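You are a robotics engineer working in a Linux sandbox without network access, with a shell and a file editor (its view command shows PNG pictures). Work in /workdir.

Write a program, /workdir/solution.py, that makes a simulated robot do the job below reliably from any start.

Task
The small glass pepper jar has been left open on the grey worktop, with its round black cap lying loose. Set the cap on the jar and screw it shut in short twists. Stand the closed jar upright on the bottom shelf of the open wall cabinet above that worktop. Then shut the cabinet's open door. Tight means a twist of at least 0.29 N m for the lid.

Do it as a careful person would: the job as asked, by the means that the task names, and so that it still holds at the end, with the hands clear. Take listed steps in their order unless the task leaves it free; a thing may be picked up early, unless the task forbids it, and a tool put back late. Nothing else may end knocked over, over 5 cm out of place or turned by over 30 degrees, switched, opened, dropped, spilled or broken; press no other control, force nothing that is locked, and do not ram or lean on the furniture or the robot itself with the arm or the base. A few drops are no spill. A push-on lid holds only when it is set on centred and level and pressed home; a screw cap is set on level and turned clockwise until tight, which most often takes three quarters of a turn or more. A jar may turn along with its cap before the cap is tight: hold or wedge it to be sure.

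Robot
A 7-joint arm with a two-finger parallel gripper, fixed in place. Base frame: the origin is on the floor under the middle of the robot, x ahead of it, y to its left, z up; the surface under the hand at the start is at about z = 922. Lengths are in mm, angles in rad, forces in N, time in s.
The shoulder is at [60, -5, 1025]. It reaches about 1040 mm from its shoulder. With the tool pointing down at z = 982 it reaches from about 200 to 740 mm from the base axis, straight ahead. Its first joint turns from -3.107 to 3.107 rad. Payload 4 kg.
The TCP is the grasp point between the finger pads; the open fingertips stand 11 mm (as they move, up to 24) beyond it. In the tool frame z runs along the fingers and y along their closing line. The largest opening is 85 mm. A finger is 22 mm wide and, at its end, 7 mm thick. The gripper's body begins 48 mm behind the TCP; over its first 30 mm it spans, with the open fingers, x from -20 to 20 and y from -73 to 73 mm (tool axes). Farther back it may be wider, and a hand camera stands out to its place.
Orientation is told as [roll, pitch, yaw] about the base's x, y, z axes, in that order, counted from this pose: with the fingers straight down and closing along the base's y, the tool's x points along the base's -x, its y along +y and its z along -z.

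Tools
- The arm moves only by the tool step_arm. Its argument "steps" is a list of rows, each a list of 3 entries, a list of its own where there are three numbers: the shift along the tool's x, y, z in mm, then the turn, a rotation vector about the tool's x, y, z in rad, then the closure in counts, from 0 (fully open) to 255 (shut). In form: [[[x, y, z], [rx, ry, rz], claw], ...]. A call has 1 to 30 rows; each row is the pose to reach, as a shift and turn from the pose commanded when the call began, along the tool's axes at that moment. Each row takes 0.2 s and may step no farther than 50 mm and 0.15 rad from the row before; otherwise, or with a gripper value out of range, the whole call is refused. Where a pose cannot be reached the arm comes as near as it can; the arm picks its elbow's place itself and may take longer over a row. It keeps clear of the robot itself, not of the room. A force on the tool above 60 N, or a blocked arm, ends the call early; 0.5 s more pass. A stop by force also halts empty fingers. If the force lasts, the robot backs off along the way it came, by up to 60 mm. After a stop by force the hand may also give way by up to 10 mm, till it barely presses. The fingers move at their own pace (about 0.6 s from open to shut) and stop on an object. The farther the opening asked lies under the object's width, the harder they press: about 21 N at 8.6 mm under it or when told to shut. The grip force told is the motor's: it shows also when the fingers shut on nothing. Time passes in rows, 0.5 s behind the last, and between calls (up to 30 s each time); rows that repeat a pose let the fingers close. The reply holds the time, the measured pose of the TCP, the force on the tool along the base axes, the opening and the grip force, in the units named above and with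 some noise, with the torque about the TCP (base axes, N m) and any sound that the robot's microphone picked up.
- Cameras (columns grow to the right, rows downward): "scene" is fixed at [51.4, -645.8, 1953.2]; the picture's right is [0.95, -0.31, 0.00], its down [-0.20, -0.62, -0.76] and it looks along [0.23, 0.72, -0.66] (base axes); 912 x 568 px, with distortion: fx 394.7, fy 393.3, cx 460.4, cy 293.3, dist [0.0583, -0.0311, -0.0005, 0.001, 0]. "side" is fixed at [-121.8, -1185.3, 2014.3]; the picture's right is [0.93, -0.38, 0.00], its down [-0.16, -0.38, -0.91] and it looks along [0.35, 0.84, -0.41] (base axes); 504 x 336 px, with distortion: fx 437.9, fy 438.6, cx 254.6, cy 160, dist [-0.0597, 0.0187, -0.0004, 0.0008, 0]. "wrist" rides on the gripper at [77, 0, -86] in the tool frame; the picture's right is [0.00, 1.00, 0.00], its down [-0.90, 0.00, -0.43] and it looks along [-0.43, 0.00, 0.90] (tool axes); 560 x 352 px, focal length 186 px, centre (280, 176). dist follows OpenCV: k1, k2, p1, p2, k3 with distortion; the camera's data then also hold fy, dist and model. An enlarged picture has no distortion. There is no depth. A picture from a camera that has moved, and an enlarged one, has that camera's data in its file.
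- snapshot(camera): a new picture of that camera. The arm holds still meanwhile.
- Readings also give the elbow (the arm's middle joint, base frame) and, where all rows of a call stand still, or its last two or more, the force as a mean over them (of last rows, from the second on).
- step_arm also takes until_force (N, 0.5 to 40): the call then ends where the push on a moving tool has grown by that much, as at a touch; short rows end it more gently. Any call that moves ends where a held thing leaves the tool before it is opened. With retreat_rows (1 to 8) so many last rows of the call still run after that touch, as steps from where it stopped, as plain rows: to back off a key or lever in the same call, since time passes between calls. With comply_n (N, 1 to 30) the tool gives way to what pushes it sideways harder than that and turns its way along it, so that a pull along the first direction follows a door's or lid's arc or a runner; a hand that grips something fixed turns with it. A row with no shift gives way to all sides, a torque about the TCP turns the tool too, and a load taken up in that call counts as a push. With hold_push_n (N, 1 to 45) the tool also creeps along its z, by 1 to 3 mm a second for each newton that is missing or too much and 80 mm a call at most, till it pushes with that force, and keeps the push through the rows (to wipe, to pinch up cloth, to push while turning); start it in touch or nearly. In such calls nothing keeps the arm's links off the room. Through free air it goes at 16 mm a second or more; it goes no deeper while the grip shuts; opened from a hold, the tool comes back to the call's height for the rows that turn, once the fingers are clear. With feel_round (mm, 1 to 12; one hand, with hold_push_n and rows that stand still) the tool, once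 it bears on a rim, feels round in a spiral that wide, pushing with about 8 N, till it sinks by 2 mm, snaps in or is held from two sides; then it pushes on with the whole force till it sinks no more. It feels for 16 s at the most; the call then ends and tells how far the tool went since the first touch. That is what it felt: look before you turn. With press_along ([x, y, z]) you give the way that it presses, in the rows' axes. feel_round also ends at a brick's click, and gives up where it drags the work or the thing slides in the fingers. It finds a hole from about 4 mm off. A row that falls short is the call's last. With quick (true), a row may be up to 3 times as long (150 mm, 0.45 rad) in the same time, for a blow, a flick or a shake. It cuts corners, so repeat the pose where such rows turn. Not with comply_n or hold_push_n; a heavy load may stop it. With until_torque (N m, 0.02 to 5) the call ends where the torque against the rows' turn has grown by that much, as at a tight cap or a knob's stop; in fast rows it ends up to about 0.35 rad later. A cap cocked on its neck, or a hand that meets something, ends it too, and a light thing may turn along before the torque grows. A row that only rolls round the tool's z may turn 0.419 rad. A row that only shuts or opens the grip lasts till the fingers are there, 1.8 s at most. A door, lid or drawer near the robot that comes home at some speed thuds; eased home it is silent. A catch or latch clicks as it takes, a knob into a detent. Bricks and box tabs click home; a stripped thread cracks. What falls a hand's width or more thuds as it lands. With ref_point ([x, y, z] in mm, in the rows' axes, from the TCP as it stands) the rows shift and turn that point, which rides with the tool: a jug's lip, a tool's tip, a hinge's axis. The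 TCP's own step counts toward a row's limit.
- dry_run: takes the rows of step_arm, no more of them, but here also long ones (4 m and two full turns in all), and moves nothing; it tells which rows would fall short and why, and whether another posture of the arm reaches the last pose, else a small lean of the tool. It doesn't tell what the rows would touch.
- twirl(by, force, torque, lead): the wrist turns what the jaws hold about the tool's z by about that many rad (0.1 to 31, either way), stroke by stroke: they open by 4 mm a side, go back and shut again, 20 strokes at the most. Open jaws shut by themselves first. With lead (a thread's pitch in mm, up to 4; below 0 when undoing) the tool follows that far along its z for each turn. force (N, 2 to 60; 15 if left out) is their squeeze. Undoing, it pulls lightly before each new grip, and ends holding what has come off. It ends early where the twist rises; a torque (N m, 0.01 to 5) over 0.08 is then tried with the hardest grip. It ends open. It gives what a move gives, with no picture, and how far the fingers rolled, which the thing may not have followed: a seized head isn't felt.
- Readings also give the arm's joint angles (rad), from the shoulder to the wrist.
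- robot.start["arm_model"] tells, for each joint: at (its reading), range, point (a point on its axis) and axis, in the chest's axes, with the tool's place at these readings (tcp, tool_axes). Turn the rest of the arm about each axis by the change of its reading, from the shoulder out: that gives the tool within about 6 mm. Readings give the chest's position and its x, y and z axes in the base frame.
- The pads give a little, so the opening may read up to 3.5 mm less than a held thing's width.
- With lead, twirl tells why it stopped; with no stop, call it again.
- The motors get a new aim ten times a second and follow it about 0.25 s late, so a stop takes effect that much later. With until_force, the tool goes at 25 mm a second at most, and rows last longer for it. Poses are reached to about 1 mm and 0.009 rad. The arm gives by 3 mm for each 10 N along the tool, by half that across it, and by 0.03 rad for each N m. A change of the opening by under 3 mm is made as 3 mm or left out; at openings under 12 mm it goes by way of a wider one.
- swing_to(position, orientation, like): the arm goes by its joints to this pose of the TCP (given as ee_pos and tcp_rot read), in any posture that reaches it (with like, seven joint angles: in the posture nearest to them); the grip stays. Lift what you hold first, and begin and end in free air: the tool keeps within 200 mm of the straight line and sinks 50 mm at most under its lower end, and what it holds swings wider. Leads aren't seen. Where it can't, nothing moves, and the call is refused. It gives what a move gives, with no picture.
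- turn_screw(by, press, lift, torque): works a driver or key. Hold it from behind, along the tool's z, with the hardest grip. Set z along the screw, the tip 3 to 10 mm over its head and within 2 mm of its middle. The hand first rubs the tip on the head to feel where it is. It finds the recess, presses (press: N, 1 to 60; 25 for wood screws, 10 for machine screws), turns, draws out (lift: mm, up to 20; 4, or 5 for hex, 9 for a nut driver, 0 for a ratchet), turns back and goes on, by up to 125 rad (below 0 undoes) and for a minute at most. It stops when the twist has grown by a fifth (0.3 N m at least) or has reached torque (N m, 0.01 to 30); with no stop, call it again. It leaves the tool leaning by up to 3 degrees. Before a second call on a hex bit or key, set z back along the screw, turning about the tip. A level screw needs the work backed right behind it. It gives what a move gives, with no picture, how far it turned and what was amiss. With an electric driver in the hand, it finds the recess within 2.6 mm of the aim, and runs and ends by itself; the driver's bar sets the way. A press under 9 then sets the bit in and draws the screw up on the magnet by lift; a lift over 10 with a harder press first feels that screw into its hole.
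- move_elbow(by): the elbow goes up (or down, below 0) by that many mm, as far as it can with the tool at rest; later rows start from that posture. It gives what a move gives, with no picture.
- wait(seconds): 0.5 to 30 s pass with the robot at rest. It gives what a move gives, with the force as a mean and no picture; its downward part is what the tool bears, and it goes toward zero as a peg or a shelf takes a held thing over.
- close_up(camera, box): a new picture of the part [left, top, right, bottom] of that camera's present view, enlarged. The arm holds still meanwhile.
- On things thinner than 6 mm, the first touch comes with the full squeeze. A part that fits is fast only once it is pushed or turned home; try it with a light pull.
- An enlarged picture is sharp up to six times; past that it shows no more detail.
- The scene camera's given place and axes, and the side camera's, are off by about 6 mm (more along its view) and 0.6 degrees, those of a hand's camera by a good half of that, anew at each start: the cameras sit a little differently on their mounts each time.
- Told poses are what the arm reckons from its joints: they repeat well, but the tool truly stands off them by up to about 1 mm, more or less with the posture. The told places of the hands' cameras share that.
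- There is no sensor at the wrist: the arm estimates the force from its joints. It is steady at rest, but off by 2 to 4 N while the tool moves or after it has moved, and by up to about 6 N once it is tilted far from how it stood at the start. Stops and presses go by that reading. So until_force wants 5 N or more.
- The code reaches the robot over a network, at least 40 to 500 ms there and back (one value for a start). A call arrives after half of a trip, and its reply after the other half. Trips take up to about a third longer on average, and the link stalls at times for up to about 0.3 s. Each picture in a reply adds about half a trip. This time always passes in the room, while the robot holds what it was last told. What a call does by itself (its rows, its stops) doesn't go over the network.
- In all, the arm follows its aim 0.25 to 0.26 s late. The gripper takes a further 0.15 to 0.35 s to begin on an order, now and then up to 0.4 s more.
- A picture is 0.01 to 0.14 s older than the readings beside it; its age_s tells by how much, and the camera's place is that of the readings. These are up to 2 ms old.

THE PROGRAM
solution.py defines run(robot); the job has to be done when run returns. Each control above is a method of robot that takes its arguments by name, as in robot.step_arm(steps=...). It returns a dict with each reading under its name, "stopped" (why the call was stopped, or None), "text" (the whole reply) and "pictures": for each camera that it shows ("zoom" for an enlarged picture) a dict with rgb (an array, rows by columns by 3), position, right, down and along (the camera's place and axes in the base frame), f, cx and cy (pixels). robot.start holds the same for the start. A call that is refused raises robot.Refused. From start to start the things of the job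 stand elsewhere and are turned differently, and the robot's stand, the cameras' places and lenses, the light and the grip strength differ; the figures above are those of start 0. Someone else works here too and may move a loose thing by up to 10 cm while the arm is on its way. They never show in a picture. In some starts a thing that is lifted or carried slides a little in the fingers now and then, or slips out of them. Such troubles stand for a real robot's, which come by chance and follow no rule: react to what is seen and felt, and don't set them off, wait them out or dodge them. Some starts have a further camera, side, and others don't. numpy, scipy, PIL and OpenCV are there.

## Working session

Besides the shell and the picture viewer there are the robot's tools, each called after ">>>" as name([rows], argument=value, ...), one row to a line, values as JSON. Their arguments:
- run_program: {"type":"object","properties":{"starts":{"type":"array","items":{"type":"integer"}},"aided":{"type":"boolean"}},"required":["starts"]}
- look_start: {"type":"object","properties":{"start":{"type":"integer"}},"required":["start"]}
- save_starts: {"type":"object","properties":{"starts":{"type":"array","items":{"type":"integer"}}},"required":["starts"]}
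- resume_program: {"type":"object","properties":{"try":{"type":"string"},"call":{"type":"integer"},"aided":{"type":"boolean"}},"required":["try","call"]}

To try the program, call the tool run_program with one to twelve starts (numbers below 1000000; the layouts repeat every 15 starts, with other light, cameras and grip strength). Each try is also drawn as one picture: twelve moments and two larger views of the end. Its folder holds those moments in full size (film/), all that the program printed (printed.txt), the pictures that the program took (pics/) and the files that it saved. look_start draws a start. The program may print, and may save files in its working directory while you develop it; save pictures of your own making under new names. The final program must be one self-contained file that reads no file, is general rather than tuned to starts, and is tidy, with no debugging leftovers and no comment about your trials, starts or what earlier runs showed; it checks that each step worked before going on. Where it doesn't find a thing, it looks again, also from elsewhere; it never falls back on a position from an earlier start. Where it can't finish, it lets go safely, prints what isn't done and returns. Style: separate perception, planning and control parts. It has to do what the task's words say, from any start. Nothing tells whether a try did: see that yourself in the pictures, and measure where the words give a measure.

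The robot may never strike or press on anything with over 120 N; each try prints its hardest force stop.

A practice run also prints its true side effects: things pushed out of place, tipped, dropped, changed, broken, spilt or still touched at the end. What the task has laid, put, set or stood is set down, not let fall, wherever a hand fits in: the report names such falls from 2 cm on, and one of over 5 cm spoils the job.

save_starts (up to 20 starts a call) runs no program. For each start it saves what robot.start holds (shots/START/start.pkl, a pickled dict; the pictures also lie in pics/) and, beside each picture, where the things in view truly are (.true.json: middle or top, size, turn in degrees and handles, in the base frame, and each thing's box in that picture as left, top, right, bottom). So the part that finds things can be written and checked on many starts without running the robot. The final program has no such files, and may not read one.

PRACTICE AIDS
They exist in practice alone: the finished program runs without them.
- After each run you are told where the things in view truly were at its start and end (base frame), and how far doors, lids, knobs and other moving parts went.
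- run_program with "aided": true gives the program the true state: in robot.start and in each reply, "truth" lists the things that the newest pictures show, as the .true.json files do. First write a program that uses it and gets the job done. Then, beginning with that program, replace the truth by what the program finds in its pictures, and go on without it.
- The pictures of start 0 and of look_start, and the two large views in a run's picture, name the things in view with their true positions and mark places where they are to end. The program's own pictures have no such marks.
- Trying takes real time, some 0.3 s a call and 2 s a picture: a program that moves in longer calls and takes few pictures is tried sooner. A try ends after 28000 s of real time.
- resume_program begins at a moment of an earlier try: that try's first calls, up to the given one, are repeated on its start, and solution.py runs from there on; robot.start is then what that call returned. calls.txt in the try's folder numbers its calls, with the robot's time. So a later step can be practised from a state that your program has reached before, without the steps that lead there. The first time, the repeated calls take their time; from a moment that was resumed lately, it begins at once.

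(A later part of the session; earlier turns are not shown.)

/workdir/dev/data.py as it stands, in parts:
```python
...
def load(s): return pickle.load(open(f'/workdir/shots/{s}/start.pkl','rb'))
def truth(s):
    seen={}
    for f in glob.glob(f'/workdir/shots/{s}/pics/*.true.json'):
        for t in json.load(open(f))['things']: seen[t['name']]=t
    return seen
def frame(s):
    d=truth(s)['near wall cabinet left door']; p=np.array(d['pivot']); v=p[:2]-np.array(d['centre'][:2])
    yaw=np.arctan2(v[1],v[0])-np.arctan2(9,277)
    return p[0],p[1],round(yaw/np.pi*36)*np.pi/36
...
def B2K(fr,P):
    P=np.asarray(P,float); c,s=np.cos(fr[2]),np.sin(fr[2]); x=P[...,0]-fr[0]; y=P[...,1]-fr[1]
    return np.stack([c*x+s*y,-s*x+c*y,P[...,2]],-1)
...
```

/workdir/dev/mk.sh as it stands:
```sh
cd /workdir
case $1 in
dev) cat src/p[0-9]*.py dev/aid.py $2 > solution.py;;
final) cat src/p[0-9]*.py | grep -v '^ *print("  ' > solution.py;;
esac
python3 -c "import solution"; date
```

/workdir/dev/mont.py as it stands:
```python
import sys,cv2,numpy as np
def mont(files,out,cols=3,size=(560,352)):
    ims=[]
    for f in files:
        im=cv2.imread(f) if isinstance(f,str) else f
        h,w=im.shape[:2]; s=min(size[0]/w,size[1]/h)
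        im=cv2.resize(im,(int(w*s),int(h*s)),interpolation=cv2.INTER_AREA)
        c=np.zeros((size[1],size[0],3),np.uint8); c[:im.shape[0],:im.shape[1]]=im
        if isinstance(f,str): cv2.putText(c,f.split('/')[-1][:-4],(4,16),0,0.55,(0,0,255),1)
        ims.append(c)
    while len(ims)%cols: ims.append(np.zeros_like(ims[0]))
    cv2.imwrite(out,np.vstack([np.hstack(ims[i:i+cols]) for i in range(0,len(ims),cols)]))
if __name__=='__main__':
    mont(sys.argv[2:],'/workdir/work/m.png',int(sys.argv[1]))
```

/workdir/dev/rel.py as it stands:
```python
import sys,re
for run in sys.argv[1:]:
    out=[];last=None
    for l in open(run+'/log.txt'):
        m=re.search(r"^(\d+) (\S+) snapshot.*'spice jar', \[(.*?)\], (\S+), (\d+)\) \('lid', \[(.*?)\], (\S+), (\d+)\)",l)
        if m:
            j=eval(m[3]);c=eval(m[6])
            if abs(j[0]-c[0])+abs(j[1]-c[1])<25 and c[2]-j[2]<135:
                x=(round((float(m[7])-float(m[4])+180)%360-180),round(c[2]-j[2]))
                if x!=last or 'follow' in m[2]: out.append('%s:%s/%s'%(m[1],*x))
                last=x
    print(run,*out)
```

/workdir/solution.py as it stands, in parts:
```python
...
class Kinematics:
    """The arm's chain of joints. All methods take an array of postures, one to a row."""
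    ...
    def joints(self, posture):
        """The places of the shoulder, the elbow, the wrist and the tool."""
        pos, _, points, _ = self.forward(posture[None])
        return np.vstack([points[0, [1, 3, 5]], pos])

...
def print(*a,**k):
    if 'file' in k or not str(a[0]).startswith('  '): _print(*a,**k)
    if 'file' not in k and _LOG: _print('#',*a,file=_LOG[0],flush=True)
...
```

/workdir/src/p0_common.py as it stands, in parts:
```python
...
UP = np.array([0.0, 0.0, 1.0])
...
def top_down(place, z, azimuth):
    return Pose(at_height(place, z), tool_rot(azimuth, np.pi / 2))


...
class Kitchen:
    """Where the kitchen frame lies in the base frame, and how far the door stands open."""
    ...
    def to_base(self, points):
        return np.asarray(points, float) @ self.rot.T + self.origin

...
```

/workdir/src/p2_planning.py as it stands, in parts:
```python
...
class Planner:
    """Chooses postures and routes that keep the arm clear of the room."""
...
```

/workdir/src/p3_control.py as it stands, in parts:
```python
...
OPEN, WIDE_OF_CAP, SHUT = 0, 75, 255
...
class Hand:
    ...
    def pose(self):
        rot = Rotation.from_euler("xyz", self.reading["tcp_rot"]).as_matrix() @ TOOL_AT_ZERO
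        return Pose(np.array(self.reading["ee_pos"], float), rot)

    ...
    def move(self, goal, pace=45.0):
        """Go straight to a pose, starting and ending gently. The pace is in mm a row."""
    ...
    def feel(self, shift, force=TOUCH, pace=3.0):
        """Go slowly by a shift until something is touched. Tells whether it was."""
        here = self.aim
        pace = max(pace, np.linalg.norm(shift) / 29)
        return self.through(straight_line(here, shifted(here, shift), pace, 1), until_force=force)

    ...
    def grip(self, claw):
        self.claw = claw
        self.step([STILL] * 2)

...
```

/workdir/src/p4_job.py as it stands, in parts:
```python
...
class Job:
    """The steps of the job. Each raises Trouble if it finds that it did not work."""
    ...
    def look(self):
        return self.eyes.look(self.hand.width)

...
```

View /workdir/start0/pics/000_scene.png

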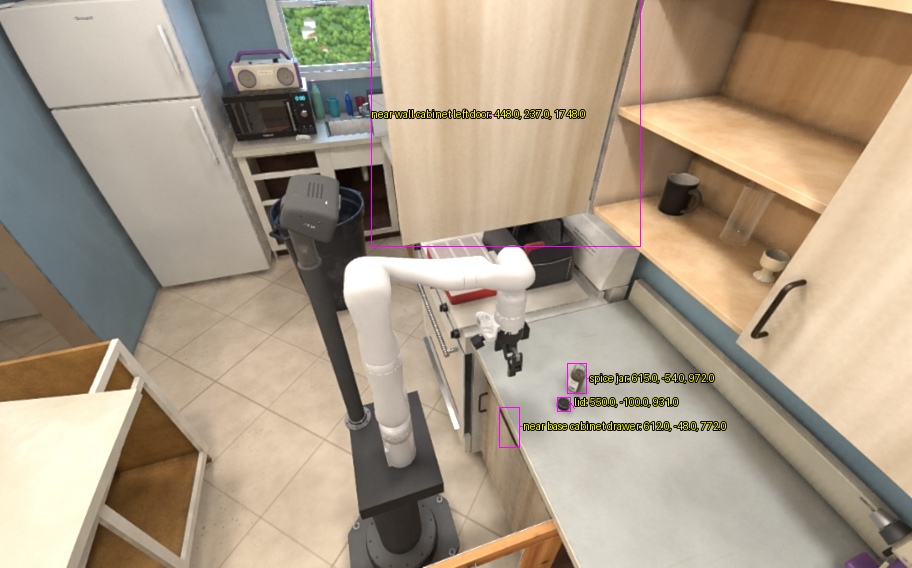

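```bash
cd /workdir && cat dev/lib.py dev/pl.py | head -60; cat > /tmp/st.py <<'E'
import sys; sys.path.insert(0,'/workdir/dev'); sys.path.insert(0,'/workdir')
from data import *
import solution as S
for s in range(15):
    fr=frame(s); st=load(s); arm=S.Kinematics(st)
    sh=B2K(fr,arm.shoulder); T=truth(s)
    print(s,np.round(fr,2),'shoulder',sh.round(0),'jar',B2K(fr,T['spice jar']['centre']).round(0) if 'spice jar' in T else None)
j=arm.joints(arm.zero); print(np.linalg.norm(np.diff(j,axis=0),axis=1))
E
python3 /tmp/st.py
```

```text
import sys; sys.path.insert(0,'/workdir/dev')
import glob,time
for _f in sorted(glob.glob('/workdir/src/p[0-9]*.py')): exec(compile(open(_f).read(),_f,'exec'))
import data
from mont import mont
np.set_printoptions(suppress=True,precision=2,linewidth=160)
from lib import *
import json
def pic(run,name):
    f=f'/workdir/runs/{run}/pics/{name}'; d=json.load(open(f+'.json')); d['rgb']=cv2.imread(f+'.png')[...,::-1]; return d
def zooms(run): return sorted(f.split('/')[-1][:-4] for f in glob.glob(f'/workdir/runs/{run}/pics/*_zoom.png'))
def show(v,shape,place,reach=None,k=1):
    im=cv2.resize(v.rgb[...,::-1].copy(),None,fx=k,fy=k,interpolation=cv2.INTER_CUBIC); pts,n=outline(v,shape,place,2); px,sc,seen=v.project(pts+place)
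    for p in px: cv2.circle(im,tuple(((p+0.5)*k*16-8).astype(int)),16,(0,0,255),-1,cv2.LINE_AA,4)
    if reach:
        e,ok=outermost_edges(v,px,n,reach*sc.mean())
        for p in e[ok]: cv2.circle(im,tuple(((p+0.5)*k*16-8).astype(int)),16,(0,255,0),-1,cv2.LINE_AA,4)
    return im
0 [725. 246.   0.] shoulder [-665. -246. 1025.] jar [-110. -300.  972.]
1 [775. 196.   0.] shoulder [-715. -196. 1025.] jar [ -66. -634.  972.]
2 [675. 296.   0.] shoulder [-615. -296. 1025.] jar [  18. -545.  972.]
3 [ 757.   -339.     -0.79] shoulder [-733. -253. 1025.] jar [ -45. -305.  972.]
4 [ 793.   -233.     -0.79] shoulder [-683. -353. 1025.] jar [   9. -323.  972.]
5 [725. 246.   0.] shoulder [-665. -246. 1025.] jar [  -8. -474.  972.]
6 [775. 196.   0.] shoulder [-715. -196. 1025.] jar [  25. -402.  972.]
7 [725. 246.   0.] shoulder [-665. -246. 1025.] jar [-147. -445.  972.]
8 [725. 346.   0.] shoulder [-665. -346. 1025.] jar [ -36. -393.  972.]
9 [725. 246.   0.] shoulder [-665. -246. 1025.] jar [  62. -404.  972.]
10 [725. 246.   0.] shoulder [-665. -246. 1025.] jar [-135. -561.  972.]
11 [725. 246.   0.] shoulder [-665. -246. 1025.] jar [ -74. -401.  972.]
12 [ 793.   -233.     -0.79] shoulder [-683. -354. 1025.] jar [  51. -372.  972.]
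13 [725. 246.   0.] shoulder [-665. -246. 1025.] jar [ -98. -601.  972.]
14 [725. 246.   0.] shoulder [-665. -246. 1025.] jar [-144. -528.  972.]
[420.78 314.36 309.5 ]
```

```bash
cd /workdir && grep -l until_torque dev/*.py; grep -l twirl dev/*.py; grep -l turn_screw dev/*.py; for f in dev/y1.py dev/y2.py dev/y3.py; do echo "== $f"; cat $f; done; cat runs/044_start310/printed.txt | tail -30
```

```text
dev/e1.py
dev/x3.py
dev/y1.py
dev/e4.py
== dev/y1.py
def _run(robot):
    h=Hand(robot); Z=np.zeros(3); az=bearing(h.pose.rot[:,0])+0.9
    def tr():
        robot.snapshot(camera='wrist'); j=robot.truth['spice jar']; l=robot.truth['lid']; return np.array(j['centre'][:2]),j['yaw'],(l['yaw']-j['yaw']+180)%360-180,j['tilt']
    def tw(push,d,n):
        T=[]
        for i in range(n):
            up=h.pose.rot.T@np.cross(h.pose.rot[:,2],-UP)
            side=h.pose.rot.T@at_height(h.force,0)*0.06*(push>0)
            h.step([(side+[0,0,np.clip((push-h.force[2])*0.3,-3,3.5)*(push>0)],0.7*up+[0,0,d])]); T.append(h.reading['moment'][2])
        return np.array(T)
    def stop(T,n=30,d=0.015):
        a0=bearing(h.pose.rot[:,0])
        st=h.step([(Z,[0,0,d*k]) for k in range(1,n+1)],until_torque=T)
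        return st,round(np.degrees(a0-bearing(h.pose.rot[:,0])),1),h.force
    j=tr()[0]; print(tr())
    for T in (0.04,0.07,0.1,0.14):
        h.settle(top_down(j,988,az)); tw(0,0.05,2); print('air',T,stop(T))
    for T in (0.1,0.15,0.2,0.24,0.28,0.31,0.34,0.38,0.43):
        h.settle(top_down(j,984,az)); tw(0,0.05,2); h.feel(-14*UP); tw(55,0,10)
        m0=tw(55,0,6).mean(); r=stop(T); m=[]
        for _ in range(8): h.step([(Z,Z)]); m.append(h.reading['moment'][2])
        h.step([([0,0,-9.0*k],Z) for k in range(1,4)]); t=tr(); j=t[0]
        print('load',T,r,'m0 %.2f'%m0,np.array(m),'d %.2f'%(np.mean(m)-m0),t)
== dev/y2.py
def _run(robot):
    h=Hand(robot)
    def tr():
        robot.snapshot(camera='wrist'); j=robot.truth['spice jar']; return j['centre'],j['tilt']
    h.grip(OPEN); print(tr()); robot.wait(seconds=2); print(tr())
    h.move(shifted(h.pose,-75*h.pose.rot[:,2]+10*UP),25); print(tr())
== dev/y3.py
def _run(robot):
    job=Job(robot); h=job.hand
    job.kitchen=job.eyes.kitchen=Kitchen(725.46,247.41,0.0); job.planner=Planner(job.arm,job.kitchen)
    job.eyes.mount=np.r_[-1.77,-4.65,1.42,np.radians([-0.47,0.28,0.15])]; job.eyes.calibrated=True
    for k in range(12): h.step([([0,0,-3.5],np.zeros(3))])
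    h.move(Pose(at_height(h.pose.pos, RIM_Z + HOVER), h.pose.rot), 30)
    job.jar=np.array([581.,42]); job.stage=Stage.SCREWED
    for k in range(3): job.tighten_cap()
    job.look()
cap 1 mu [-0.14 -0.3  -0.35 -0.35 -0.35 -0.35 -0.34 -0.47 -0.51] N 26.4 s [0.98 0.55 1.08 2.59] z 944.5
cap -1 mu [-0.2   0.01  0.19  0.36  0.38  0.4   0.42  0.42  0.48] N 24.6 s [-1.47 -2.   -2.24 -2.14] z 944.7
cap 1 mu [ 0.23 -0.   -0.16 -0.38 -0.52 -0.56 -0.65 -0.54 -0.63] N 24.8 s [0.29 0.55 3.43 0.75] z 944.6
cap -1 mu [-0.4  -0.21  0.01  0.24  0.35  0.38  0.51  0.61  0.62] N 25.1 s [-0.1  -0.12 -0.41 -0.71] z 944.7
jar 1 mu [-0.3  -0.32 -0.28 -0.28 -0.34 -0.3  -0.37 -0.34 -0.3 ] N 24.6 s [3.12 1.18 1.46 3.25] z 956.3
jar -1 mu [-0.01  0.34  0.3   0.33  0.3   0.37  0.29  0.29  0.27] N 24.3 s [-1.58 -2.5  -1.22 -1.89] z 955.8
jar 1 mu [-0.07 -0.33 -0.36 -0.31 -0.34 -0.36 -0.38 -0.32 -0.31] N 25.1 s [1.42 1.53 2.73 2.25] z 955.9
jar -1 mu [0.05 0.25 0.25 0.24 0.3  0.32 0.28 0.34 0.32] N 24.6 s [-2.33 -2.64 -0.84 -2.25] z 955.4
```

```bash
cd /workdir && grep -n "fading_twist\|bear_down" runs/043_start301/log.txt | cut -c1-200 | head -40; python3 dev/rel.py runs/043_start30[1-4]
```

```text
105:82 tighten_cap/press_palm/bear_down t 136.2 p [535.8, -289.2, 977.6] F [-0.9, 1.9, 7.3] M [-0.22, -0.04, 0.08] w 84.7 0.0 q [-0.53  0.64  0.03  1.18 -0.02  1.32  0.52]  
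106:83 tighten_cap/press_palm/bear_down t 137.0 p [536.0, -289.4, 977.5] F [-2.2, 3.0, 13.9] M [-0.42, -0.12, 0.12] w 84.7 0.1 q [-0.54  0.64  0.03  1.18 -0.02  1.32  0.52]  
107:84 tighten_cap/press_palm/bear_down t 137.8 p [535.7, -289.2, 977.3] F [-3.5, 3.9, 19.3] M [-0.41, -0.26, 0.05] w 84.7 0.0 q [-0.53  0.64  0.03  1.18 -0.02  1.32  0.52]  
108:85 tighten_cap/press_palm/bear_down t 138.5 p [535.8, -289.2, 977.1] F [-3.4, 4.2, 26.0] M [-0.29, -0.29, 0.08] w 84.7 0.2 q [-0.53  0.63  0.03  1.19 -0.02  1.31  0.52]  
109:86 tighten_cap/press_palm/bear_down t 139.3 p [535.8, -289.1, 977.0] F [-5.7, 5.2, 31.7] M [-0.32, -0.08, 0.09] w 84.7 0.0 q [-0.53  0.64  0.03  1.18 -0.02  1.32  0.52]  
110:87 tighten_cap/press_palm/bear_down t 140.1 p [536.1, -289.4, 977.0] F [-5.6, 5.0, 39.5] M [-0.36, -0.03, 0.03] w 84.7 0.1 q [-0.53  0.64  0.03  1.18 -0.02  1.31  0.52]  
111:88 tighten_cap/press_palm/bear_down t 140.9 p [536.0, -289.2, 976.9] F [-6.0, 6.0, 44.8] M [-0.55, -0.1, 0.02] w 84.7 0.0 q [-0.53  0.64  0.03  1.18 -0.02  1.32  0.52]  
112:89 tighten_cap/press_palm/bear_down t 141.7 p [536.2, -289.4, 976.9] F [-3.9, 4.5, 49.3] M [-0.44, 0.1, 0.01] w 84.7 0.1 q [-0.53  0.64  0.03  1.18 -0.02  1.31  0.52]  
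113:90 tighten_cap/press_palm/bear_down t 142.4 p [535.9, -289.3, 976.8] F [-5.3, 4.2, 53.0] M [-0.25, -0.09, 0.03] w 84.7 0.1 q [-0.53  0.64  0.03  1.17 -0.02  1.32  0.52]  
115:91 next_step/tighten_cap/bear_down t 143.2 p [535.8, -289.0, 976.7] F [-4.6, 2.4, 53.9] M [-0.31, -0.19, 0.27] w 84.7 0.0 q [-0.52  0.65  0.05  1.17 -0.03  1.33  0.45]  
116:92 next_step/tighten_cap/bear_down t 144.0 p [536.0, -289.1, 976.7] F [-3.1, 3.0, 53.9] M [-0.4, 0.07, 0.42] w 84.7 0.0 q [-0.51  0.64  0.07  1.17 -0.04  1.33  0.38]  
117:93 next_step/tighten_cap/bear_down t 144.8 p [536.3, -289.0, 976.7] F [-0.8, 0.8, 55.5] M [0.06, 0.25, 0.32] w 84.7 0.1 q [-0.5   0.64  0.09  1.17 -0.06  1.33  0.31]  
118:94 next_step/tighten_cap/bear_down t 145.6 p [536.1, -288.8, 976.6] F [-1.9, 0.5, 56.0] M [-0.11, 0.14, 0.29] w 84.7 0.0 q [-0.49  0.64  0.11  1.17 -0.07  1.33  0.24]  
119:95 next_step/tighten_cap/bear_down t 146.4 p [536.1, -289.0, 976.6] F [0.0, 1.5, 56.5] M [-0.18, 0.46, 0.29] w 84.7 0.1 q [-0.48  0.64  0.13  1.18 -0.08  1.33  0.17]  
120:96 next_step/tighten_cap/bear_down t 147.2 p [536.0, -289.0, 976.6] F [-1.7, 1.0, 57.5] M [-0.1, 0.25, 0.33] w 84.7 0.1 q [-0.47  0.64  0.15  1.18 -0.09  1.33  0.09]  
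121:97 next_step/tighten_cap/fading_twist t 152.7 p [536.1, -289.0, 976.6] F [-1.4, 1.3, 57.4] M [-0.13, 0.28, 0.06] w 84.7 0.1 q [-0.47  0.64  0.15  1.18 -0.09  1.33  0.08]  mean force: [-1.46, 1.29,
122:98 next_step/tighten_cap/bear_down t 153.5 p [536.0, -288.9, 976.5] F [-1.8, 1.2, 56.6] M [-0.1, 0.01, 0.37] w 84.7 0.1 q [-0.46  0.65  0.17  1.17 -0.1   1.34  0.02]  
123:99 next_step/tighten_cap/fading_twist t 159.1 p [536.1, -288.9, 976.5] F [-1.6, 1.4, 56.4] M [-0.13, 0.02, 0.09] w 84.7 0.0 q [-0.46  0.65  0.17  1.17 -0.11  1.34  0.02]  mean force: [-1.75, 1.34,
124:100 next_step/tighten_cap/bear_down t 159.9 p [536.2, -289.0, 976.6] F [-1.4, 1.1, 56.8] M [0.01, 0.05, 0.44] w 84.7 0.2 q [-0.45  0.65  0.19  1.17 -0.12  1.33 -0.05]  
125:101 next_step/tighten_cap/fading_twist t 165.5 p [536.3, -289.0, 976.5] F [-1.3, 1.2, 57.1] M [0.01, 0.06, 0.2] w 84.7 0.0 q [-0.45  0.65  0.19  1.17 -0.12  1.34 -0.06]  mean force: [-1.41, 1.25, 
126:102 next_step/tighten_cap/bear_down t 166.2 p [535.9, -289.0, 976.6] F [-1.5, -0.4, 55.5] M [0.06, -0.23, 0.21] w 84.7 0.0 q [-0.44  0.65  0.21  1.18 -0.13  1.33 -0.12]  
127:103 next_step/tighten_cap/fading_twist t 171.8 p [535.9, -289.0, 976.6] F [-1.6, 0.0, 55.7] M [0.05, -0.25, 0.02] w 84.7 0.1 q [-0.44  0.65  0.21  1.18 -0.13  1.33 -0.12]  mean force: [-1.51, -0.0
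128:104 next_step/tighten_cap/bear_down t 172.6 p [535.6, -289.1, 976.5] F [-0.7, -0.3, 57.5] M [0.12, 0.04, 0.23] w 84.7 0.1 q [-0.43  0.65  0.23  1.18 -0.14  1.33 -0.19]  
129:105 next_step/tighten_cap/fading_twist t 178.2 p [535.6, -289.0, 976.5] F [-0.7, 0.2, 57.8] M [0.1, 0.03, 0.01] w 84.7 0.1 q [-0.43  0.65  0.23  1.18 -0.14  1.33 -0.2 ]  mean force: [-0.85, -0.01,
130:106 next_step/tighten_cap/bear_down t 179.0 p [535.6, -289.0, 976.4] F [-1.9, 1.8, 58.8] M [-0.05, -0.01, 0.14] w 84.7 0.1 q [-0.42  0.65  0.25  1.18 -0.15  1.33 -0.26]  
131:107 next_step/tighten_cap/fading_twist t 184.6 p [535.7, -289.0, 976.4] F [-1.7, 1.6, 58.8] M [-0.01, 0.01, -0.09] w 84.7 0.1 q [-0.42  0.65  0.25  1.18 -0.15  1.34 -0.27]  mean force: [-1.86, 1.7
132:108 next_step/tighten_cap/bear_down t 185.3 p [535.3, -289.1, 976.4] F [0.1, -0.4, 57.4] M [0.26, 0.07, 0.42] w 84.7 0.0 q [-0.41  0.65  0.27  1.18 -0.17  1.34 -0.33]  
133:109 next_step/tighten_cap/fading_twist t 190.9 p [535.3, -289.0, 976.4] F [0.2, -0.1, 57.3] M [0.25, 0.09, 0.2] w 84.7 0.0 q [-0.41  0.65  0.27  1.18 -0.17  1.34 -0.34]  mean force: [0.11, -0.24, 
134:110 next_step/tighten_cap/bear_down t 191.7 p [535.1, -288.8, 976.4] F [-1.8, 1.7, 56.3] M [0.03, -0.06, 0.12] w 84.7 0.0 q [-0.4   0.65  0.29  1.18 -0.18  1.34 -0.4 ]  
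135:111 next_step/tighten_cap/fading_twist t 197.3 p [535.1, -288.9, 976.4] F [-1.6, 2.0, 56.4] M [0.01, -0.07, -0.06] w 84.7 0.1 q [-0.4   0.65  0.29  1.18 -0.18  1.34 -0.41]  mean force: [-1.64, 1.8
136:112 next_step/tighten_cap/bear_down t 198.1 p [534.9, -288.9, 976.7] F [-2.4, 1.9, 56.2] M [-0.11, 0.01, 0.35] w 84.7 0.0 q [-0.39  0.65  0.3   1.18 -0.19  1.34 -0.47]  
137:113 next_step/tighten_cap/fading_twist t 203.7 p [534.9, -289.0, 976.7] F [-2.0, 2.5, 56.3] M [-0.14, 0.03, 0.09] w 84.7 0.0 q [-0.39  0.65  0.31  1.18 -0.19  1.34 -0.48]  mean force: [-2.37, 2.28
runs/043_start301 46:148/120 77:-98/45 120:-108/45 122:-108/45 128:-109/44 134:-109/45
runs/043_start302 45:41/119 76:157/45 118:146/45 120:146/45 126:145/44 132:146/45
runs/043_start303 52:-48/120 83:66/45 115:55/45 120:55/45 161:55/45 204:55/45 217:54/45
runs/043_start304 48:-55/119 79:62/45 121:50/45 123:50/45 129:51/45
```

```bash
cd /workdir && cat dev/mont.py; ls runs/043_start301/pics | head -20; python3 - <<'E'
import cv2,numpy as np
a=cv2.imread('/workdir/start0/pics/000_scene.png')[230:400,440:680]
b=cv2.imread('/workdir/shots/0/pics/000_wrist.png')
a=cv2.resize(a,None,fx=4,fy=4,interpolation=cv2.INTER_CUBIC); b=cv2.resize(b,(960,603),interpolation=cv2.INTER_CUBIC)
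cv2.imwrite('/workdir/work/edge.png',np.vstack([a,b]))
E
```

```text
import sys,cv2,numpy as np
def mont(files,out,cols=3,size=(560,352)):
    ims=[]
    for f in files:
        im=cv2.imread(f) if isinstance(f,str) else f
        h,w=im.shape[:2]; s=min(size[0]/w,size[1]/h)
        im=cv2.resize(im,(int(w*s),int(h*s)),interpolation=cv2.INTER_AREA)
        c=np.zeros((size[1],size[0],3),np.uint8); c[:im.shape[0],:im.shape[1]]=im
        if isinstance(f,str): cv2.putText(c,f.split('/')[-1][:-4],(4,16),0,0.55,(0,0,255),1)
        ims.append(c)
    while len(ims)%cols: ims.append(np.zeros_like(ims[0]))
    cv2.imwrite(out,np.vstack([np.hstack(ims[i:i+cols]) for i in range(0,len(ims),cols)]))
if __name__=='__main__':
    mont(sys.argv[2:],'/workdir/work/m.png',int(sys.argv[1]))
000_scene.json
000_scene.png
000_side.json
000_side.png
000_wrist.json
000_wrist.png
002_wrist.json
002_wrist.png
003_scene.json
003_scene.png
004_side.json
004_side.png
008_wrist.json
008_wrist.png
009_scene.json
009_scene.png
010_side.json
010_side.png
014_wrist.json
014_wrist.png
```

View /workdir/work/edge.png

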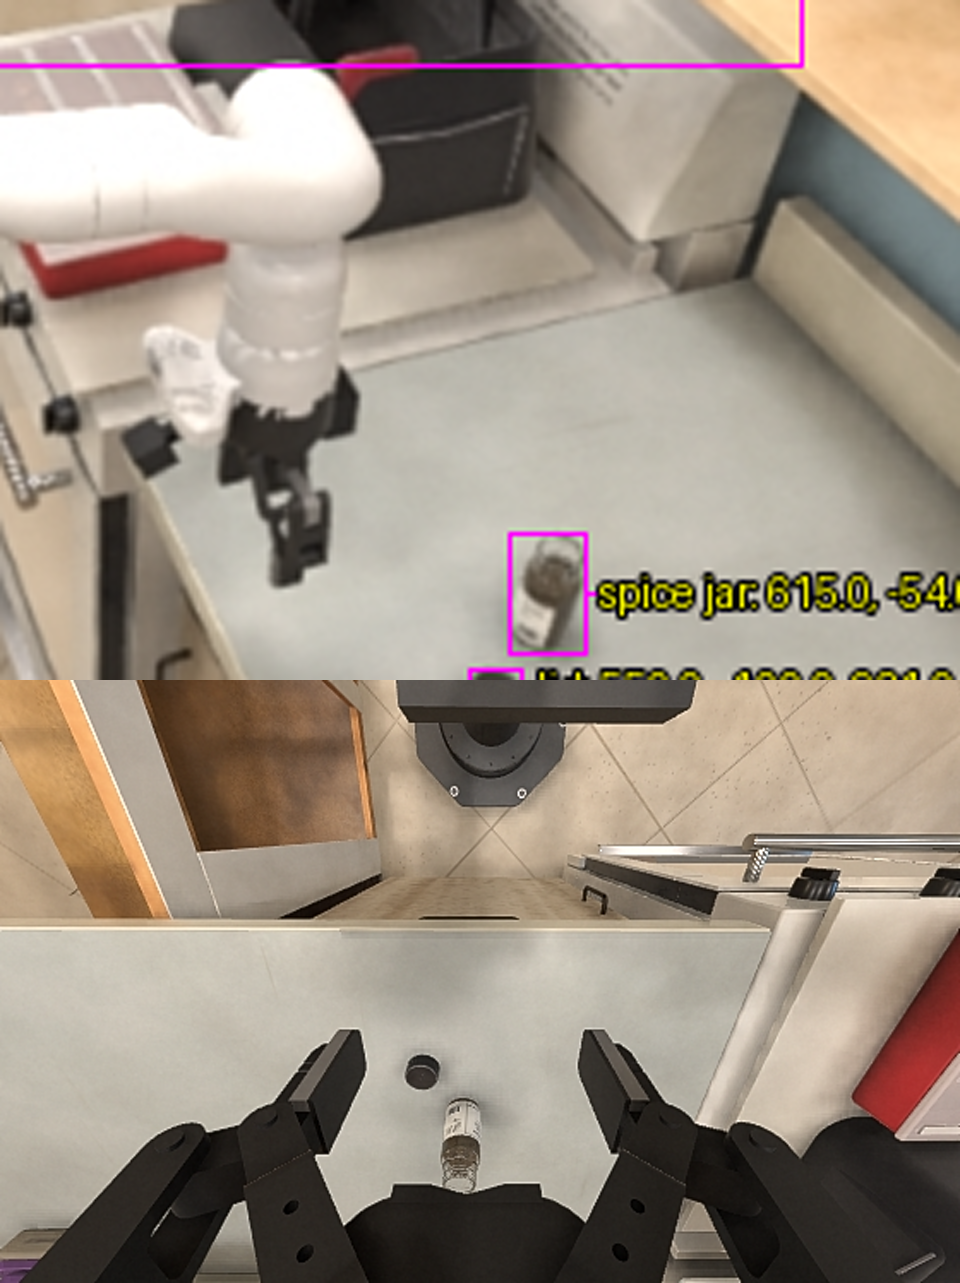

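```bash
cd /workdir && cat > dev/z1.py <<'E'
def _run(robot):
    job=Job(robot); h=job.hand
    k=job.kitchen=job.eyes.kitchen=Kitchen(725,246,0.0); job.planner=Planner(job.arm,k)
    h.grip(SHUT)
    for x in (-300,-200):
        out=[]
        for y in (-30,0,12,24,36,48,60,75,90):
            p=k.to_base([x,y,0])
            h.move(top_down(p,985,0.0) if y>-30 else top_down(p,1010,0.0))
            if y==-30: h.move(top_down(p,985,0.0))
            t=h.feel(-60*UP,pace=2.5); out.append((y,round(h.pose.pos[2],1) if t else None))
            h.move(top_down(p,985,0.0))
        print(x,out)
        job.look()
E
bash dev/mk.sh dev dev/z1.py
```

```text
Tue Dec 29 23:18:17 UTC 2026
```

>>> run_program(starts=[0], aided=true)

```text
start 0: the program ran to its end; ended at 127 s after 60 calls; force stops 0; side effects: none; picture: runs/047_start0/film.png
truly, at the start (base frame, mm): spice jar middle [615.0, -54.0, 972.0], turned -155.0 degrees; near wall cabinet left door middle [448.0, 237.0, 1748.0], turned to 90.0 degrees (shut 0.0, open 100.0); lid middle [550.0, -100.0, 931.0], turned 0.0 degrees; near base cabinet drawer middle [612.0, -48.0, 772.0], slid to 0.0 (shut 0.0, open 360.0)
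truly, at the end (base frame, mm): spice jar middle [615.0, -54.0, 972.0], turned -155.0 degrees; near wall cabinet left door middle [449.0, 266.0, 1748.0], turned to 96.0 degrees (shut 0.0, open 100.0); range oven dial middle [350.0, 343.0, 852.0], turned to 0.0 degrees (shut 0.0, open 260.0); screw organiser lid middle [478.0, 600.0, 982.0], turned to -0.0 degrees (shut 0.0, open 100.0); screw organiser middle [478.0, 600.0, 952.0], turned 91.0 degrees; range front right knob middle [350.0, 499.0, 852.0], turned to 180.0 degrees (shut 180.0, open 0.0); melamine board middle [620.0, 650.0, 921.0], turned 0.0 degrees; tool tote middle [760.0, 620.0, 1059.0], turned 90.0 degrees; range back right knob middle [350.0, 656.0, 852.0], turned to 180.0 degrees (shut 180.0, open 0.0); lid middle [550.0, -100.0, 931.0], turned 0.0 degrees; near base cabinet drawer middle [612.0, -48.0, 772.0], slid to 0.0 (shut 0.0, open 360.0)
truly, parts that move: near wall cabinet left door turns from 0 (shut) to 100 (open) degrees: 90 at the start, 90 to 96 on the way, 96 at the end; near base cabinet drawer slides from 0 (shut) to 360 (open) mm: 0 at the start, 0 to 0 on the way, 0 at the end; range oven dial turns from 0 (shut) to 260 (open) degrees: 0 at the start, 0 to 0 on the way, 0 at the end; range front right knob turns from 180 (shut) to 0 (open) degrees: 180 at the start, 180 to 180 on the way, 180 at the end; screw organiser lid turns from 0 (shut) to 100 (open) degrees: -0 at the start, -0 to -0 on the way, -0 at the end; range back right knob turns from 180 (shut) to 0 (open) degrees: 180 at the start, 180 to 180 on the way, 180 at the end
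-300 [(-30, np.float64(946.0)), (0, np.float64(945.8)), (12, np.float64(940.3)), (24, np.float64(930.9)), (36, np.float64(930.9)), (48, np.float64(945.2)), (60, np.float64(950.8)), (75, np.float64(950.9)), (90, np.float64(951.2))]
-200 [(-30, np.float64(946.0)), (0, np.float64(945.8)), (12, np.float64(940.1)), (24, np.float64(931.0)), (36, np.float64(931.0)), (48, np.float64(945.3)), (60, np.float64(951.0)), (75, np.float64(951.0)), (90, np.float64(951.1))]
```

```bash
cd /workdir; python3 dev/rel.py runs/03[5-9]_start300 runs/04[0-2]_start300 runs/034_start31[0-4] runs/043_start30[5-9] 2>&1 | cut -c1-220; cat dev/x3.py | head -40; grep -h "twist" runs/04[0-2]_start300/log.txt | grep '^#' | cut -c1-200
```

```text
runs/035_start300 2:-65/45
runs/036_start300 4:-65/45
runs/037_start300
runs/038_start300
runs/039_start300 1:-66/45
runs/040_start300 16:-66/45 45:-66/45 64:-66/45 93:-66/45 111:-66/45 139:-66/45 159:-66/45 188:-66/45
runs/041_start300 15:-66/45 73:-66/45 126:-68/45
runs/042_start300 16:-66/45 44:-66/45 84:-67/45 121:-66/45 160:-66/45
runs/034_start310 49:-134/119 80:-19/45 108:-30/45 132:-30/45 148:-30/45 160:-29/45
runs/034_start311 45:148/119 77:-92/45 105:-105/45 123:-106/45 151:-106/45 172:-105/45 174:-105/45 180:-106/45
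runs/034_start312 46:-85/119 77:29/45 105:19/45 123:19/45 151:19/45 169:19/45 197:18/45 215:19/45 243:18/45 266:18/45 272:19/45
runs/034_start313 50:-47/120 81:69/45 109:58/45 129:57/45 131:57/45 143:58/45
runs/034_start314 48:-167/119 79:-51/45 107:-62/45 125:-62/45 153:-62/45 171:-62/45 199:-63/45 217:-62/45 245:-63/45 268:-63/45
runs/043_start305 49:-96/119 80:20/45 123:8/45 125:8/45 131:9/44 137:9/45
runs/043_start306 46:141/120 77:-104/45 98:-112/45 103:-112/45 146:-115/45 148:-115/45
runs/043_start307 48:-122/120 79:-10/45 123:-23/45 125:-23/45 135:-22/45 141:-22/45 150:-23/45 156:-23/45 162:-22/45 168:-23/45
runs/043_start308 47:114/120 78:-131/45 100:-141/45 106:-141/45 149:-142/45 151:-142/45
runs/043_start309 45:148/120 76:-98/45 119:-109/45 121:-109/45 137:-109/45 143:-109/44 149:-109/45
def _run(robot):
    h=Hand(robot); az=bearing(h.pose.rot[:,0]); Z=np.zeros(3)
    def tr():
        robot.snapshot(camera='wrist'); j=robot.truth['spice jar']; l=robot.truth['lid']; return np.array(j['centre'][:2]),j['yaw'],(l['yaw']-j['yaw']+180)%360-180,j['tilt']
    j=tr()[0]; print(tr())
    def tw(T,n=25,d=0.02):
        a0=bearing(h.pose.rot[:,0]); m0=h.reading['moment'][2]
        st=h.step([(Z,[0,0,d*k]) for k in range(1,n+1)],until_torque=T)
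        return st,round(a0-bearing(h.pose.rot[:,0]),3),m0,h.reading['moment'][2],h.force,(h.reading['stopped'] or '')[:100]
    for T in (0.03,0.06,0.1,0.15):
        h.settle(top_down(j,988,az)); print('air',T,tw(T))
    for T in (0.1,0.15,0.2,0.25,0.29,0.33,0.38,0.45):
        h.settle(top_down(j,984,az)); h.feel(-14*UP); h.step([(Z,Z)]*5,hold_push_n=42)
        for _ in range(3):
            up=h.pose.rot.T@np.cross(h.pose.rot[:,2],-UP)
            h.step([([0,0,np.clip((54-h.force[2])*0.35,-2,4)],0.7*up)])
        f=h.force; r=tw(T)
        h.step([([0,0,-9.0*k],Z) for k in range(1,4)]); t=tr(); j=t[0]
        print('load',T,f,r,t)
#   twist 0.33 [ 1.1  2.5 56.9]
#   twist 0.26 [-0.4  0.7 55.9]
#   twist 0.33 [-0.9  1.3 57.4]
#   twist 0.31 [ 0.   1.4 56.9]
#   twist 0.23 [ 0.3  1.8 56.4]
#   twist 0.26 [ 0.6  0.8 56.3]
#   twist 0.24 [-0.9  0.9 56.4]
#   twist 0.23 [-0.2  1.2 55.9]
#   twist 0.26 [ 0.9  1.6 56.2]
#   twist 0.22 [ 0.3  2.1 55.6]
#   twist 0.28 [ 1.   0.4 55.8]
#   twist 0.23 [-0.3 -0.8 57.3]
#   twist 0.27 [ 0.5  0.  56.8]
#   twist 0.28 [ 1.   0.9 56. ]
#   twist 0.29 [-1.1  0.8 55.7]
#   twist 0.23 [ 0.   1.1 57. ]
#   twist 0.25 [ 1.1 -0.5 56.3]
#   twist 0.27 [ 0.4  1.6 56.6]
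#   twist 0.3 [-1.1  1.1 56.7]
#   twist 0.18 [ 0.1  0.1 55.3]
#   twist 0.3 [-1.2 -0.1 56.6]
#   twist 0.0 [-1.1 -0.8 55.4]
#   twist 0.22 [-1.1  0.1 55.8]
#   twist 0.22 [-0.4  0.8 55.4]
#   twist 0.24 [ 1.   0.3 56.6]
#   twist 0.23 [-2.2  0.9 57.3]
#   twist 0.25 [ 0.7  2.1 55.6]
#   twist 0.27 [-1.4  0.4 57.7]
#   twist 0.28 [-0.5 -0.7 56. ]
#   twist 0.24 [ 0.4 -1.2 56.7]
#   twist 0.36 [-1.9 -1.  56.6]
```

```bash
cd /workdir && for r in runs/*/printed.txt; do if grep -q "^load\|^air" $r; then echo == $r; cut -c1-230 $r | head -16; fi; done; grep -n "^load" -r runs/*/printed.txt | wc -l
```

```text
== runs/020_start15/printed.txt
idle 1 [0.05 0.11 0.08 0.02 0.06 0.11 0.11 0.1  0.11 0.14] [ 0.09  0.55 -1.06  1.15]
idle -1 [ 0.12  0.13  0.   -0.02  0.02  0.07  0.07  0.1   0.16  0.06] [ 0.06  0.34 -0.95  0.91]
load 1 [0.06 0.29 0.25 0.34 0.3  0.28 0.27 0.22 0.33 0.27] [ 0.28 -2.07 -0.2  54.4 ] (array([620., -54.]), 148.0, 0)
load -1 [-0.26 -0.28 -0.16 -0.21 -0.19 -0.02 -0.05 -0.2  -0.16 -0.09] [-0.14  0.52 -0.9  54.53] (array([623., -55.]), -155.0, 0)
load 1 [0.24 0.22 0.19 0.25 0.28 0.29 0.12 0.25 0.19 0.28] [ 0.23  1.61 -0.81 54.88] (array([622., -53.]), 149.0, 0)
load -1 [-0.09 -0.2  -0.16 -0.06 -0.12 -0.22 -0.15 -0.33 -0.2  -0.16] [-0.17  0.93 -2.26 55.39] (array([623., -55.]), -155.0, 0)
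== runs/020_start22/printed.txt
idle 1 [0.05 0.06 0.03 0.09 0.   0.05 0.07 0.03 0.08 0.09] [ 0.06  0.   -0.41  0.16]
idle -1 [-0.05  0.02 -0.03  0.02  0.11  0.05  0.03  0.02  0.09 -0.02] [ 0.03 -0.26  0.26  0.38]
load 1 [0.31 0.23 0.25 0.24 0.22 0.24 0.19 0.25 0.29 0.27] [ 0.24 -3.01  1.15 54.15] (array([ 584., -201.]), 85.0, 0)
load -1 [-0.07 -0.12 -0.24 -0.23 -0.08 -0.07 -0.24 -0.15 -0.08 -0.02] [-0.14 -0.65  0.25 54.71] (array([ 585., -202.]), 141.0, 0)
load 1 [0.2  0.26 0.27 0.26 0.3  0.28 0.3  0.13 0.16 0.38] [ 0.26  0.05 -0.5  54.64] (array([ 585., -201.]), 84.0, 0)
load -1 [-0.27 -0.09 -0.27 -0.17 -0.07 -0.1  -0.27 -0.13 -0.07 -0.23] [-0.16 -0.85  0.47 55.12] (array([ 585., -201.]), 141.0, 0)
== runs/020_start7/printed.txt
idle 1 [ 0.1   0.15  0.19  0.07  0.05 -0.01 -0.05 -0.05 -0.04 -0.03] [ 0.02 -0.78  0.32 -0.19]
idle -1 [-0.04 -0.06 -0.04  0.13  0.12 -0.01  0.08  0.06  0.06  0.06] [ 0.06 -0.6  -0.44  0.19]
load 1 [0.08 0.18 0.27 0.25 0.25 0.28 0.19 0.09 0.17 0.15] [ 0.21 -2.36  1.25 54.34] (array([ 584., -202.]), 84.0, 0)
load -1 [-0.19 -0.15 -0.26 -0.34 -0.12 -0.21 -0.25 -0.19 -0.27 -0.32] [-0.25 -1.62  0.35 54.65] (array([ 584., -202.]), 141.0, 0)
load 1 [0.08 0.12 0.13 0.12 0.19 0.07 0.14 0.12 0.04 0.07] [ 0.11  0.36 -1.07 55.3 ] (array([ 585., -202.]), 84.0, 0)
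load -1 [-0.22 -0.19 -0.28 -0.26 -0.21 -0.22 -0.27 -0.28 -0.24 -0.29] [-0.26 -2.05 -0.2  55.16] (array([ 584., -202.]), 141.0, 0)
== runs/022_start7/printed.txt
(array([ 561., -240.]), 122.0, -3.0, 0)
air 0.03 (True, 0.022, -0.09, -0.07, array([-0.9, -0.3, -0.3]), 'stopped in row 3: the torque grew by the amount asked; the commanded pose is now the measured one')
air 0.06 (True, 0.232, -0.09, 0.04, array([-0.2, -0.8,  1.5]), 'stopped in row 14: the torque grew by the amount asked; the commanded pose is now the measured one')
air 0.1 (False, 0.502, 0.01, -0.01, array([-2.7,  0.2,  0.6]), '')
air 0.15 (False, 0.503, 0.04, -0.09, array([-0.5, -0.8, -0.9]), '')
load 0.1 [-10.    4.7  50.2] (True, 0.095, 0.03, 0.06, array([-2.1,  0.9,  4.3]), 'stopped in row 6: the torque grew by the amount asked; the commanded pose is now the measured one') (array([ 562., -241.]), 121.0, -8.0, 0)
load 0.15 [-7.2  2.8 50.9] (True, 0.01, -0.04, -0.02, array([-0.5,  0.1,  2. ]), 'stopped in row 3: the torque grew by the amount asked; the commanded pose is now the measured one') (array([ 563., -241.]), 122.0, -9.0, 0)
load 0.2 [-8.6  6.  51.7] (True, 0.244, -0.02, -0.1, array([-1.9,  3.2,  4.9]), 'stopped in row 14: the torque grew by the amount asked; the commanded pose is now the measured one') (array([ 567., -241.]), 111.0, -12.0, 0)
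load 0.25 [-9.9  2.4 51.6] (True, 0.203, 0.02, 0.06, array([-0.3,  1.5,  5.4]), 'stopped in row 12: the torque grew by the amount asked; the commanded pose is now the measured one') (array([ 570., -239.]), 100.0, -13.0, 0)
load 0.29 [-8.7  4.8 50.7] (False, 0.484, 0.03, 0.23, array([-0.7, -0.4, 47.3]), '') (array([ 574., -240.]), 76.0, -16.0, 1)
load 0.33 [-8.9  3.6 50.6] (True, 0.271, -0.07, 0.11, array([-1.2,  1.8,  5.7]), 'stopped in row 15: the torque grew by the amount asked; the commanded pose is now the measured one') (array([ 576., -239.]), 89.0, -16.0, 0)
load 0.38 [-9.2  2.2 52.5] (False, 0.482, -0.04, 0.18, array([-0.3, -0.2, 47.7]), '') (array([ 581., -241.]), 61.0, -15.0, 1)
load 0.45 [-10.9   4.1  50.2] (False, 0.49, -0.05, 0.18, array([-0.2,  2.6, 48.4]), '') (array([ 586., -240.]), 62.0, -16.0, 1)
== runs/032_start106/printed.txt
(array([ 535., -284.]), -145.0, -98.0, 0)
air 0.04 (True, np.float64(6.9), array([ 0.4, -1.7, -2.2]))
air 0.07 (True, np.float64(9.3), array([ 0.1, -1.7, -0.9]))
air 0.1 (False, np.float64(25.8), array([ 1.5, -1.7, -0.7]))
air 0.14 (False, np.float64(26.0), array([ 1.2, -1. , -1.8]))
load 0.1 (True, np.float64(0.9), array([-1.5, -1.8,  2.9])) m0 -0.15 [-0.06 -0.05 -0.07 -0.07 -0.06 -0.08 -0.06 -0.07] d 0.09 (array([ 536., -285.]), -145.0, -99.0, 0)
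load 0.15 (True, np.float64(1.4), array([-0.6,  0.9,  1.1])) m0 -0.08 [-0.09 -0.09 -0.11 -0.11 -0.12 -0.11 -0.11 -0.11] d -0.03 (array([ 536., -285.]), -145.0, -101.0, 0)
load 0.2 (True, np.float64(4.5), array([ 0.9, -0.2,  0.9])) m0 -0.05 [-0.14 -0.14 -0.15 -0.13 -0.14 -0.14 -0.15 -0.14] d -0.09 (array([ 537., -286.]), -146.0, -105.0, 0)
load 0.24 (True, np.float64(1.1), array([-1.3, -0.8,  1.9])) m0 -0.18 [-0.16 -0.18 -0.17 -0.17 -0.18 -0.18 -0.17 -0.18] d 0.01 (array([ 538., -286.]), -146.0, -107.0, 0)
load 0.28 (True, np.float64(3.3), array([-2.2,  0.2,  2.5])) m0 -0.08 [-0.04 -0.05 -0.05 -0.07 -0.06 -0.06 -0.06 -0.06] d 0.03 (array([ 539., -287.]), -148.0, -108.0, 0)
load 0.31 (True, np.float64(1.4), array([-0.5, -1.1,  2.9])) m0 -0.15 [-0.02 -0.02 -0.02 -0.02 -0.02 -0.02 -0.02 -0.02] d 0.13 (array([ 539., -287.]), -149.0, -109.0, 0)
load 0.34 (True, np.float64(1.6), array([-0.4, -2.5,  2.5])) m0 -0.14 [-0.11 -0.12 -0.11 -0.11 -0.11 -0.12 -0.13 -0.12] d 0.02 (array([ 540., -287.]), -151.0, -109.0, 0)
load 0.38 (True, np.float64(3.3), array([-1. , -0.3,  1.7])) m0 -0.19 [-0.07 -0.09 -0.09 -0.09 -0.08 -0.09 -0.09 -0.09] d 0.10 (array([ 541., -288.]), -153.0, -110.0, 0)
load 0.43 (False, np.float64(25.3), array([ 3.3, -1. , 53.4])) m0 -0.01 [ 0.16  0.07  0.04  0.01 -0.01 -0.02 -0.02 -0.03] d 0.04 (array([ 545., -289.]), -177.0, -111.0, 0)
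29
```

```bash
cd /workdir && grep -v '^#' runs/043_start311/log.txt | sed -n 70,82p | cut -c1-170; grep '^#' runs/043_start311/log.txt | head -30 | cut -c1-150; sed -n 72,80p runs/043_start311/calls.txt | cut -c1-120
```

```text
70 spin_cap_down/grasp/grip t 115.9 p [563.0, -234.8, 1033.1] F [0.9, -0.4, -0.4] M [-0.14, 0.23, -0.01] w 39.2 27.7 q [-0.44  0.61 -0.01  1.05  0.    1.48  0.55]  mean f
71 next_step/spin_cap_down t 118.5 p [563.3, -236.6, 1033.0] F [1.5, -1.3, 9.5] M [-0.43, 0.16, 0.12] w 39.2 27.4 q [-0.32  0.61  0.25  1.05 -0.14  1.48 -0.47]  
72 next_step/spin_cap_down/grip t 120.3 p [563.2, -236.6, 1033.1] F [0.7, 0.7, 0.3] M [-0.34, 0.07, 0.01] w 60.0 0.0 q [-0.32  0.61  0.25  1.05 -0.14  1.48 -0.47]  mean f
73 next_step/spin_cap_down/move t 123.3 p [563.7, -234.0, 1099.7] F [1.0, -1.2, -0.9] M [0.11, 0.14, -0.02] w 85.2 0.0 q [-0.43  0.62  0.01  0.82 -0.01  1.71  0.56]  
74 swing/swing_part/swing t 124.3 p [563.6, -234.7, 1106.8] F [0.9, -0.8, -1.1] M [-0.15, 0.21, -0.06] w 85.2 0.1 q [-0.43  0.62  0.02  0.79 -0.02  1.73  0.51] want [-0.4
75 tighten_cap/press_palm/move t 125.0 p [563.6, -234.6, 1106.6] F [0.9, -0.8, -1.1] M [-0.16, 0.21, -0.06] w 85.2 0.1 q [-0.43  0.62  0.02  0.79 -0.02  1.73  0.51]  
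76 follow_jar/look/look snapshot wrist ('spice jar', [564.0, -237.0, 972.0], 151.0, 0) ('lid', [564.0, -237.0, 1017.0], 56.0, 0) 90.0
77 follow_jar/locate_jar/look_closer close_up wrist ('spice jar', [564.0, -237.0, 972.0], 151.0, 0) ('lid', [564.0, -237.0, 1017.0], 56.0, 0) 90.0
78 tighten_cap/press_palm/move t 127.4 p [563.4, -235.8, 1002.0] F [0.7, 0.6, -0.5] M [-0.24, 0.11, 0.11] w 85.2 0.1 q [-0.43  0.63  0.02  1.12 -0.01  1.4   0.52]  
79 press_palm/settle/move t 128.2 p [563.9, -236.4, 984.7] F [0.1, 0.2, -0.6] M [-0.27, 0.05, 0.13] w 85.2 0.1 q [-0.43  0.63  0.02  1.16 -0.01  1.35  0.51]  
80 tighten_cap/press_palm/feel t 129.8 p [564.3, -236.2, 977.5] F [0.2, 0.1, 0.5] M [-0.17, 0.08, 0.16] w 85.2 0.0 q [-0.43  0.64  0.02  1.17 -0.01  1.33  0.51]  stopped 
81 tighten_cap/press_palm/bear_down t 130.6 p [564.5, -236.3, 977.3] F [0.1, 0.5, 7.1] M [0.01, 0.1, 0.08] w 85.2 0.1 q [-0.43  0.64  0.02  1.18 -0.01  1.32  0.51]  
82 tighten_cap/press_palm/bear_down t 131.4 p [564.6, -236.1, 977.2] F [-1.2, 1.3, 12.7] M [-0.1, -0.02, 0.08] w 85.2 0.0 q [-0.43  0.64  0.02  1.18 -0.01  1.32  0.52]  
#   kitchen [728.49 245.8   -0.  ] 121.62106413930475
#   door 90.0
#     spot 2 0.85
#     spot 1 0.99
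#   survey [ 650.85 -151.92] [550.45 -96.64] [722.97 250.6    0.  ] 0.007142857142857142 0
#     spot 2 0.89
#     spot 2 0.87
#   jar [ 651.28 -151.52  922.  ] 0.87
#     spot 1 0.98
#   cap [551.53 -96.85 922.  ] [-0.01  0.31 -2.78] [-0.05 -0.   -0.  ] 1.0
#     spot 1 0.99
#   cap [550.22 -99.11 922.  ] [ 2.05  0.72 -2.62] [-0.14  0.1   0.  ] 1.0
#     spot 1 0.99
#   cap [550.32 -99.07 922.  ] [ 2.59  0.62 -2.54] [-0.15 -0.02 -0.09] 0.98
#     spot 1 0.97
#   cap [550.27 -99.06 922.  ] [ 2.46  0.06 -2.29] [-0.3   0.01 -0.1 ] 0.98
#   held [ 1.32 -0.66 22.19] 0.78 0.98
#   held [ 1.79 -0.36 21.77] 0.86 0.94
#     spot 2 0.83
#   jar [ 563.53 -234.7   922.  ] 0.66
#   hook True 1034.3 [ 0.  0. 24.]
#     spot 2 0.75
#   jar [ 563.92 -236.12  922.  ] 0.77
#   palm at 976.6 [-6.5  3.9 51.7]
#   twist 0.26 [0.29 0.26 0.25 0.32 0.17 0.34 0.26 0.28 0.05] [ 1.5 -0.6 57.6]
#   eased [ 566.5 -236.8  977.3] [-0.4  0.2  2.2] [ 0.1   0.06 -0.  ]
#     spot 2 0.9
#     spot 2 0.9
#   jar [ 560.77 -236.4   922.  ] 0.8
#   at shelf False
72 120.3 s step_arm
73 123.3 s step_arm
74 124.3 s swing_to
75 125.0 s step_arm
76 125.1 s snapshot
77 125.2 s close_up
78 127.4 s step_arm
79 128.2 s step_arm
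80 129.8 s step_arm
```

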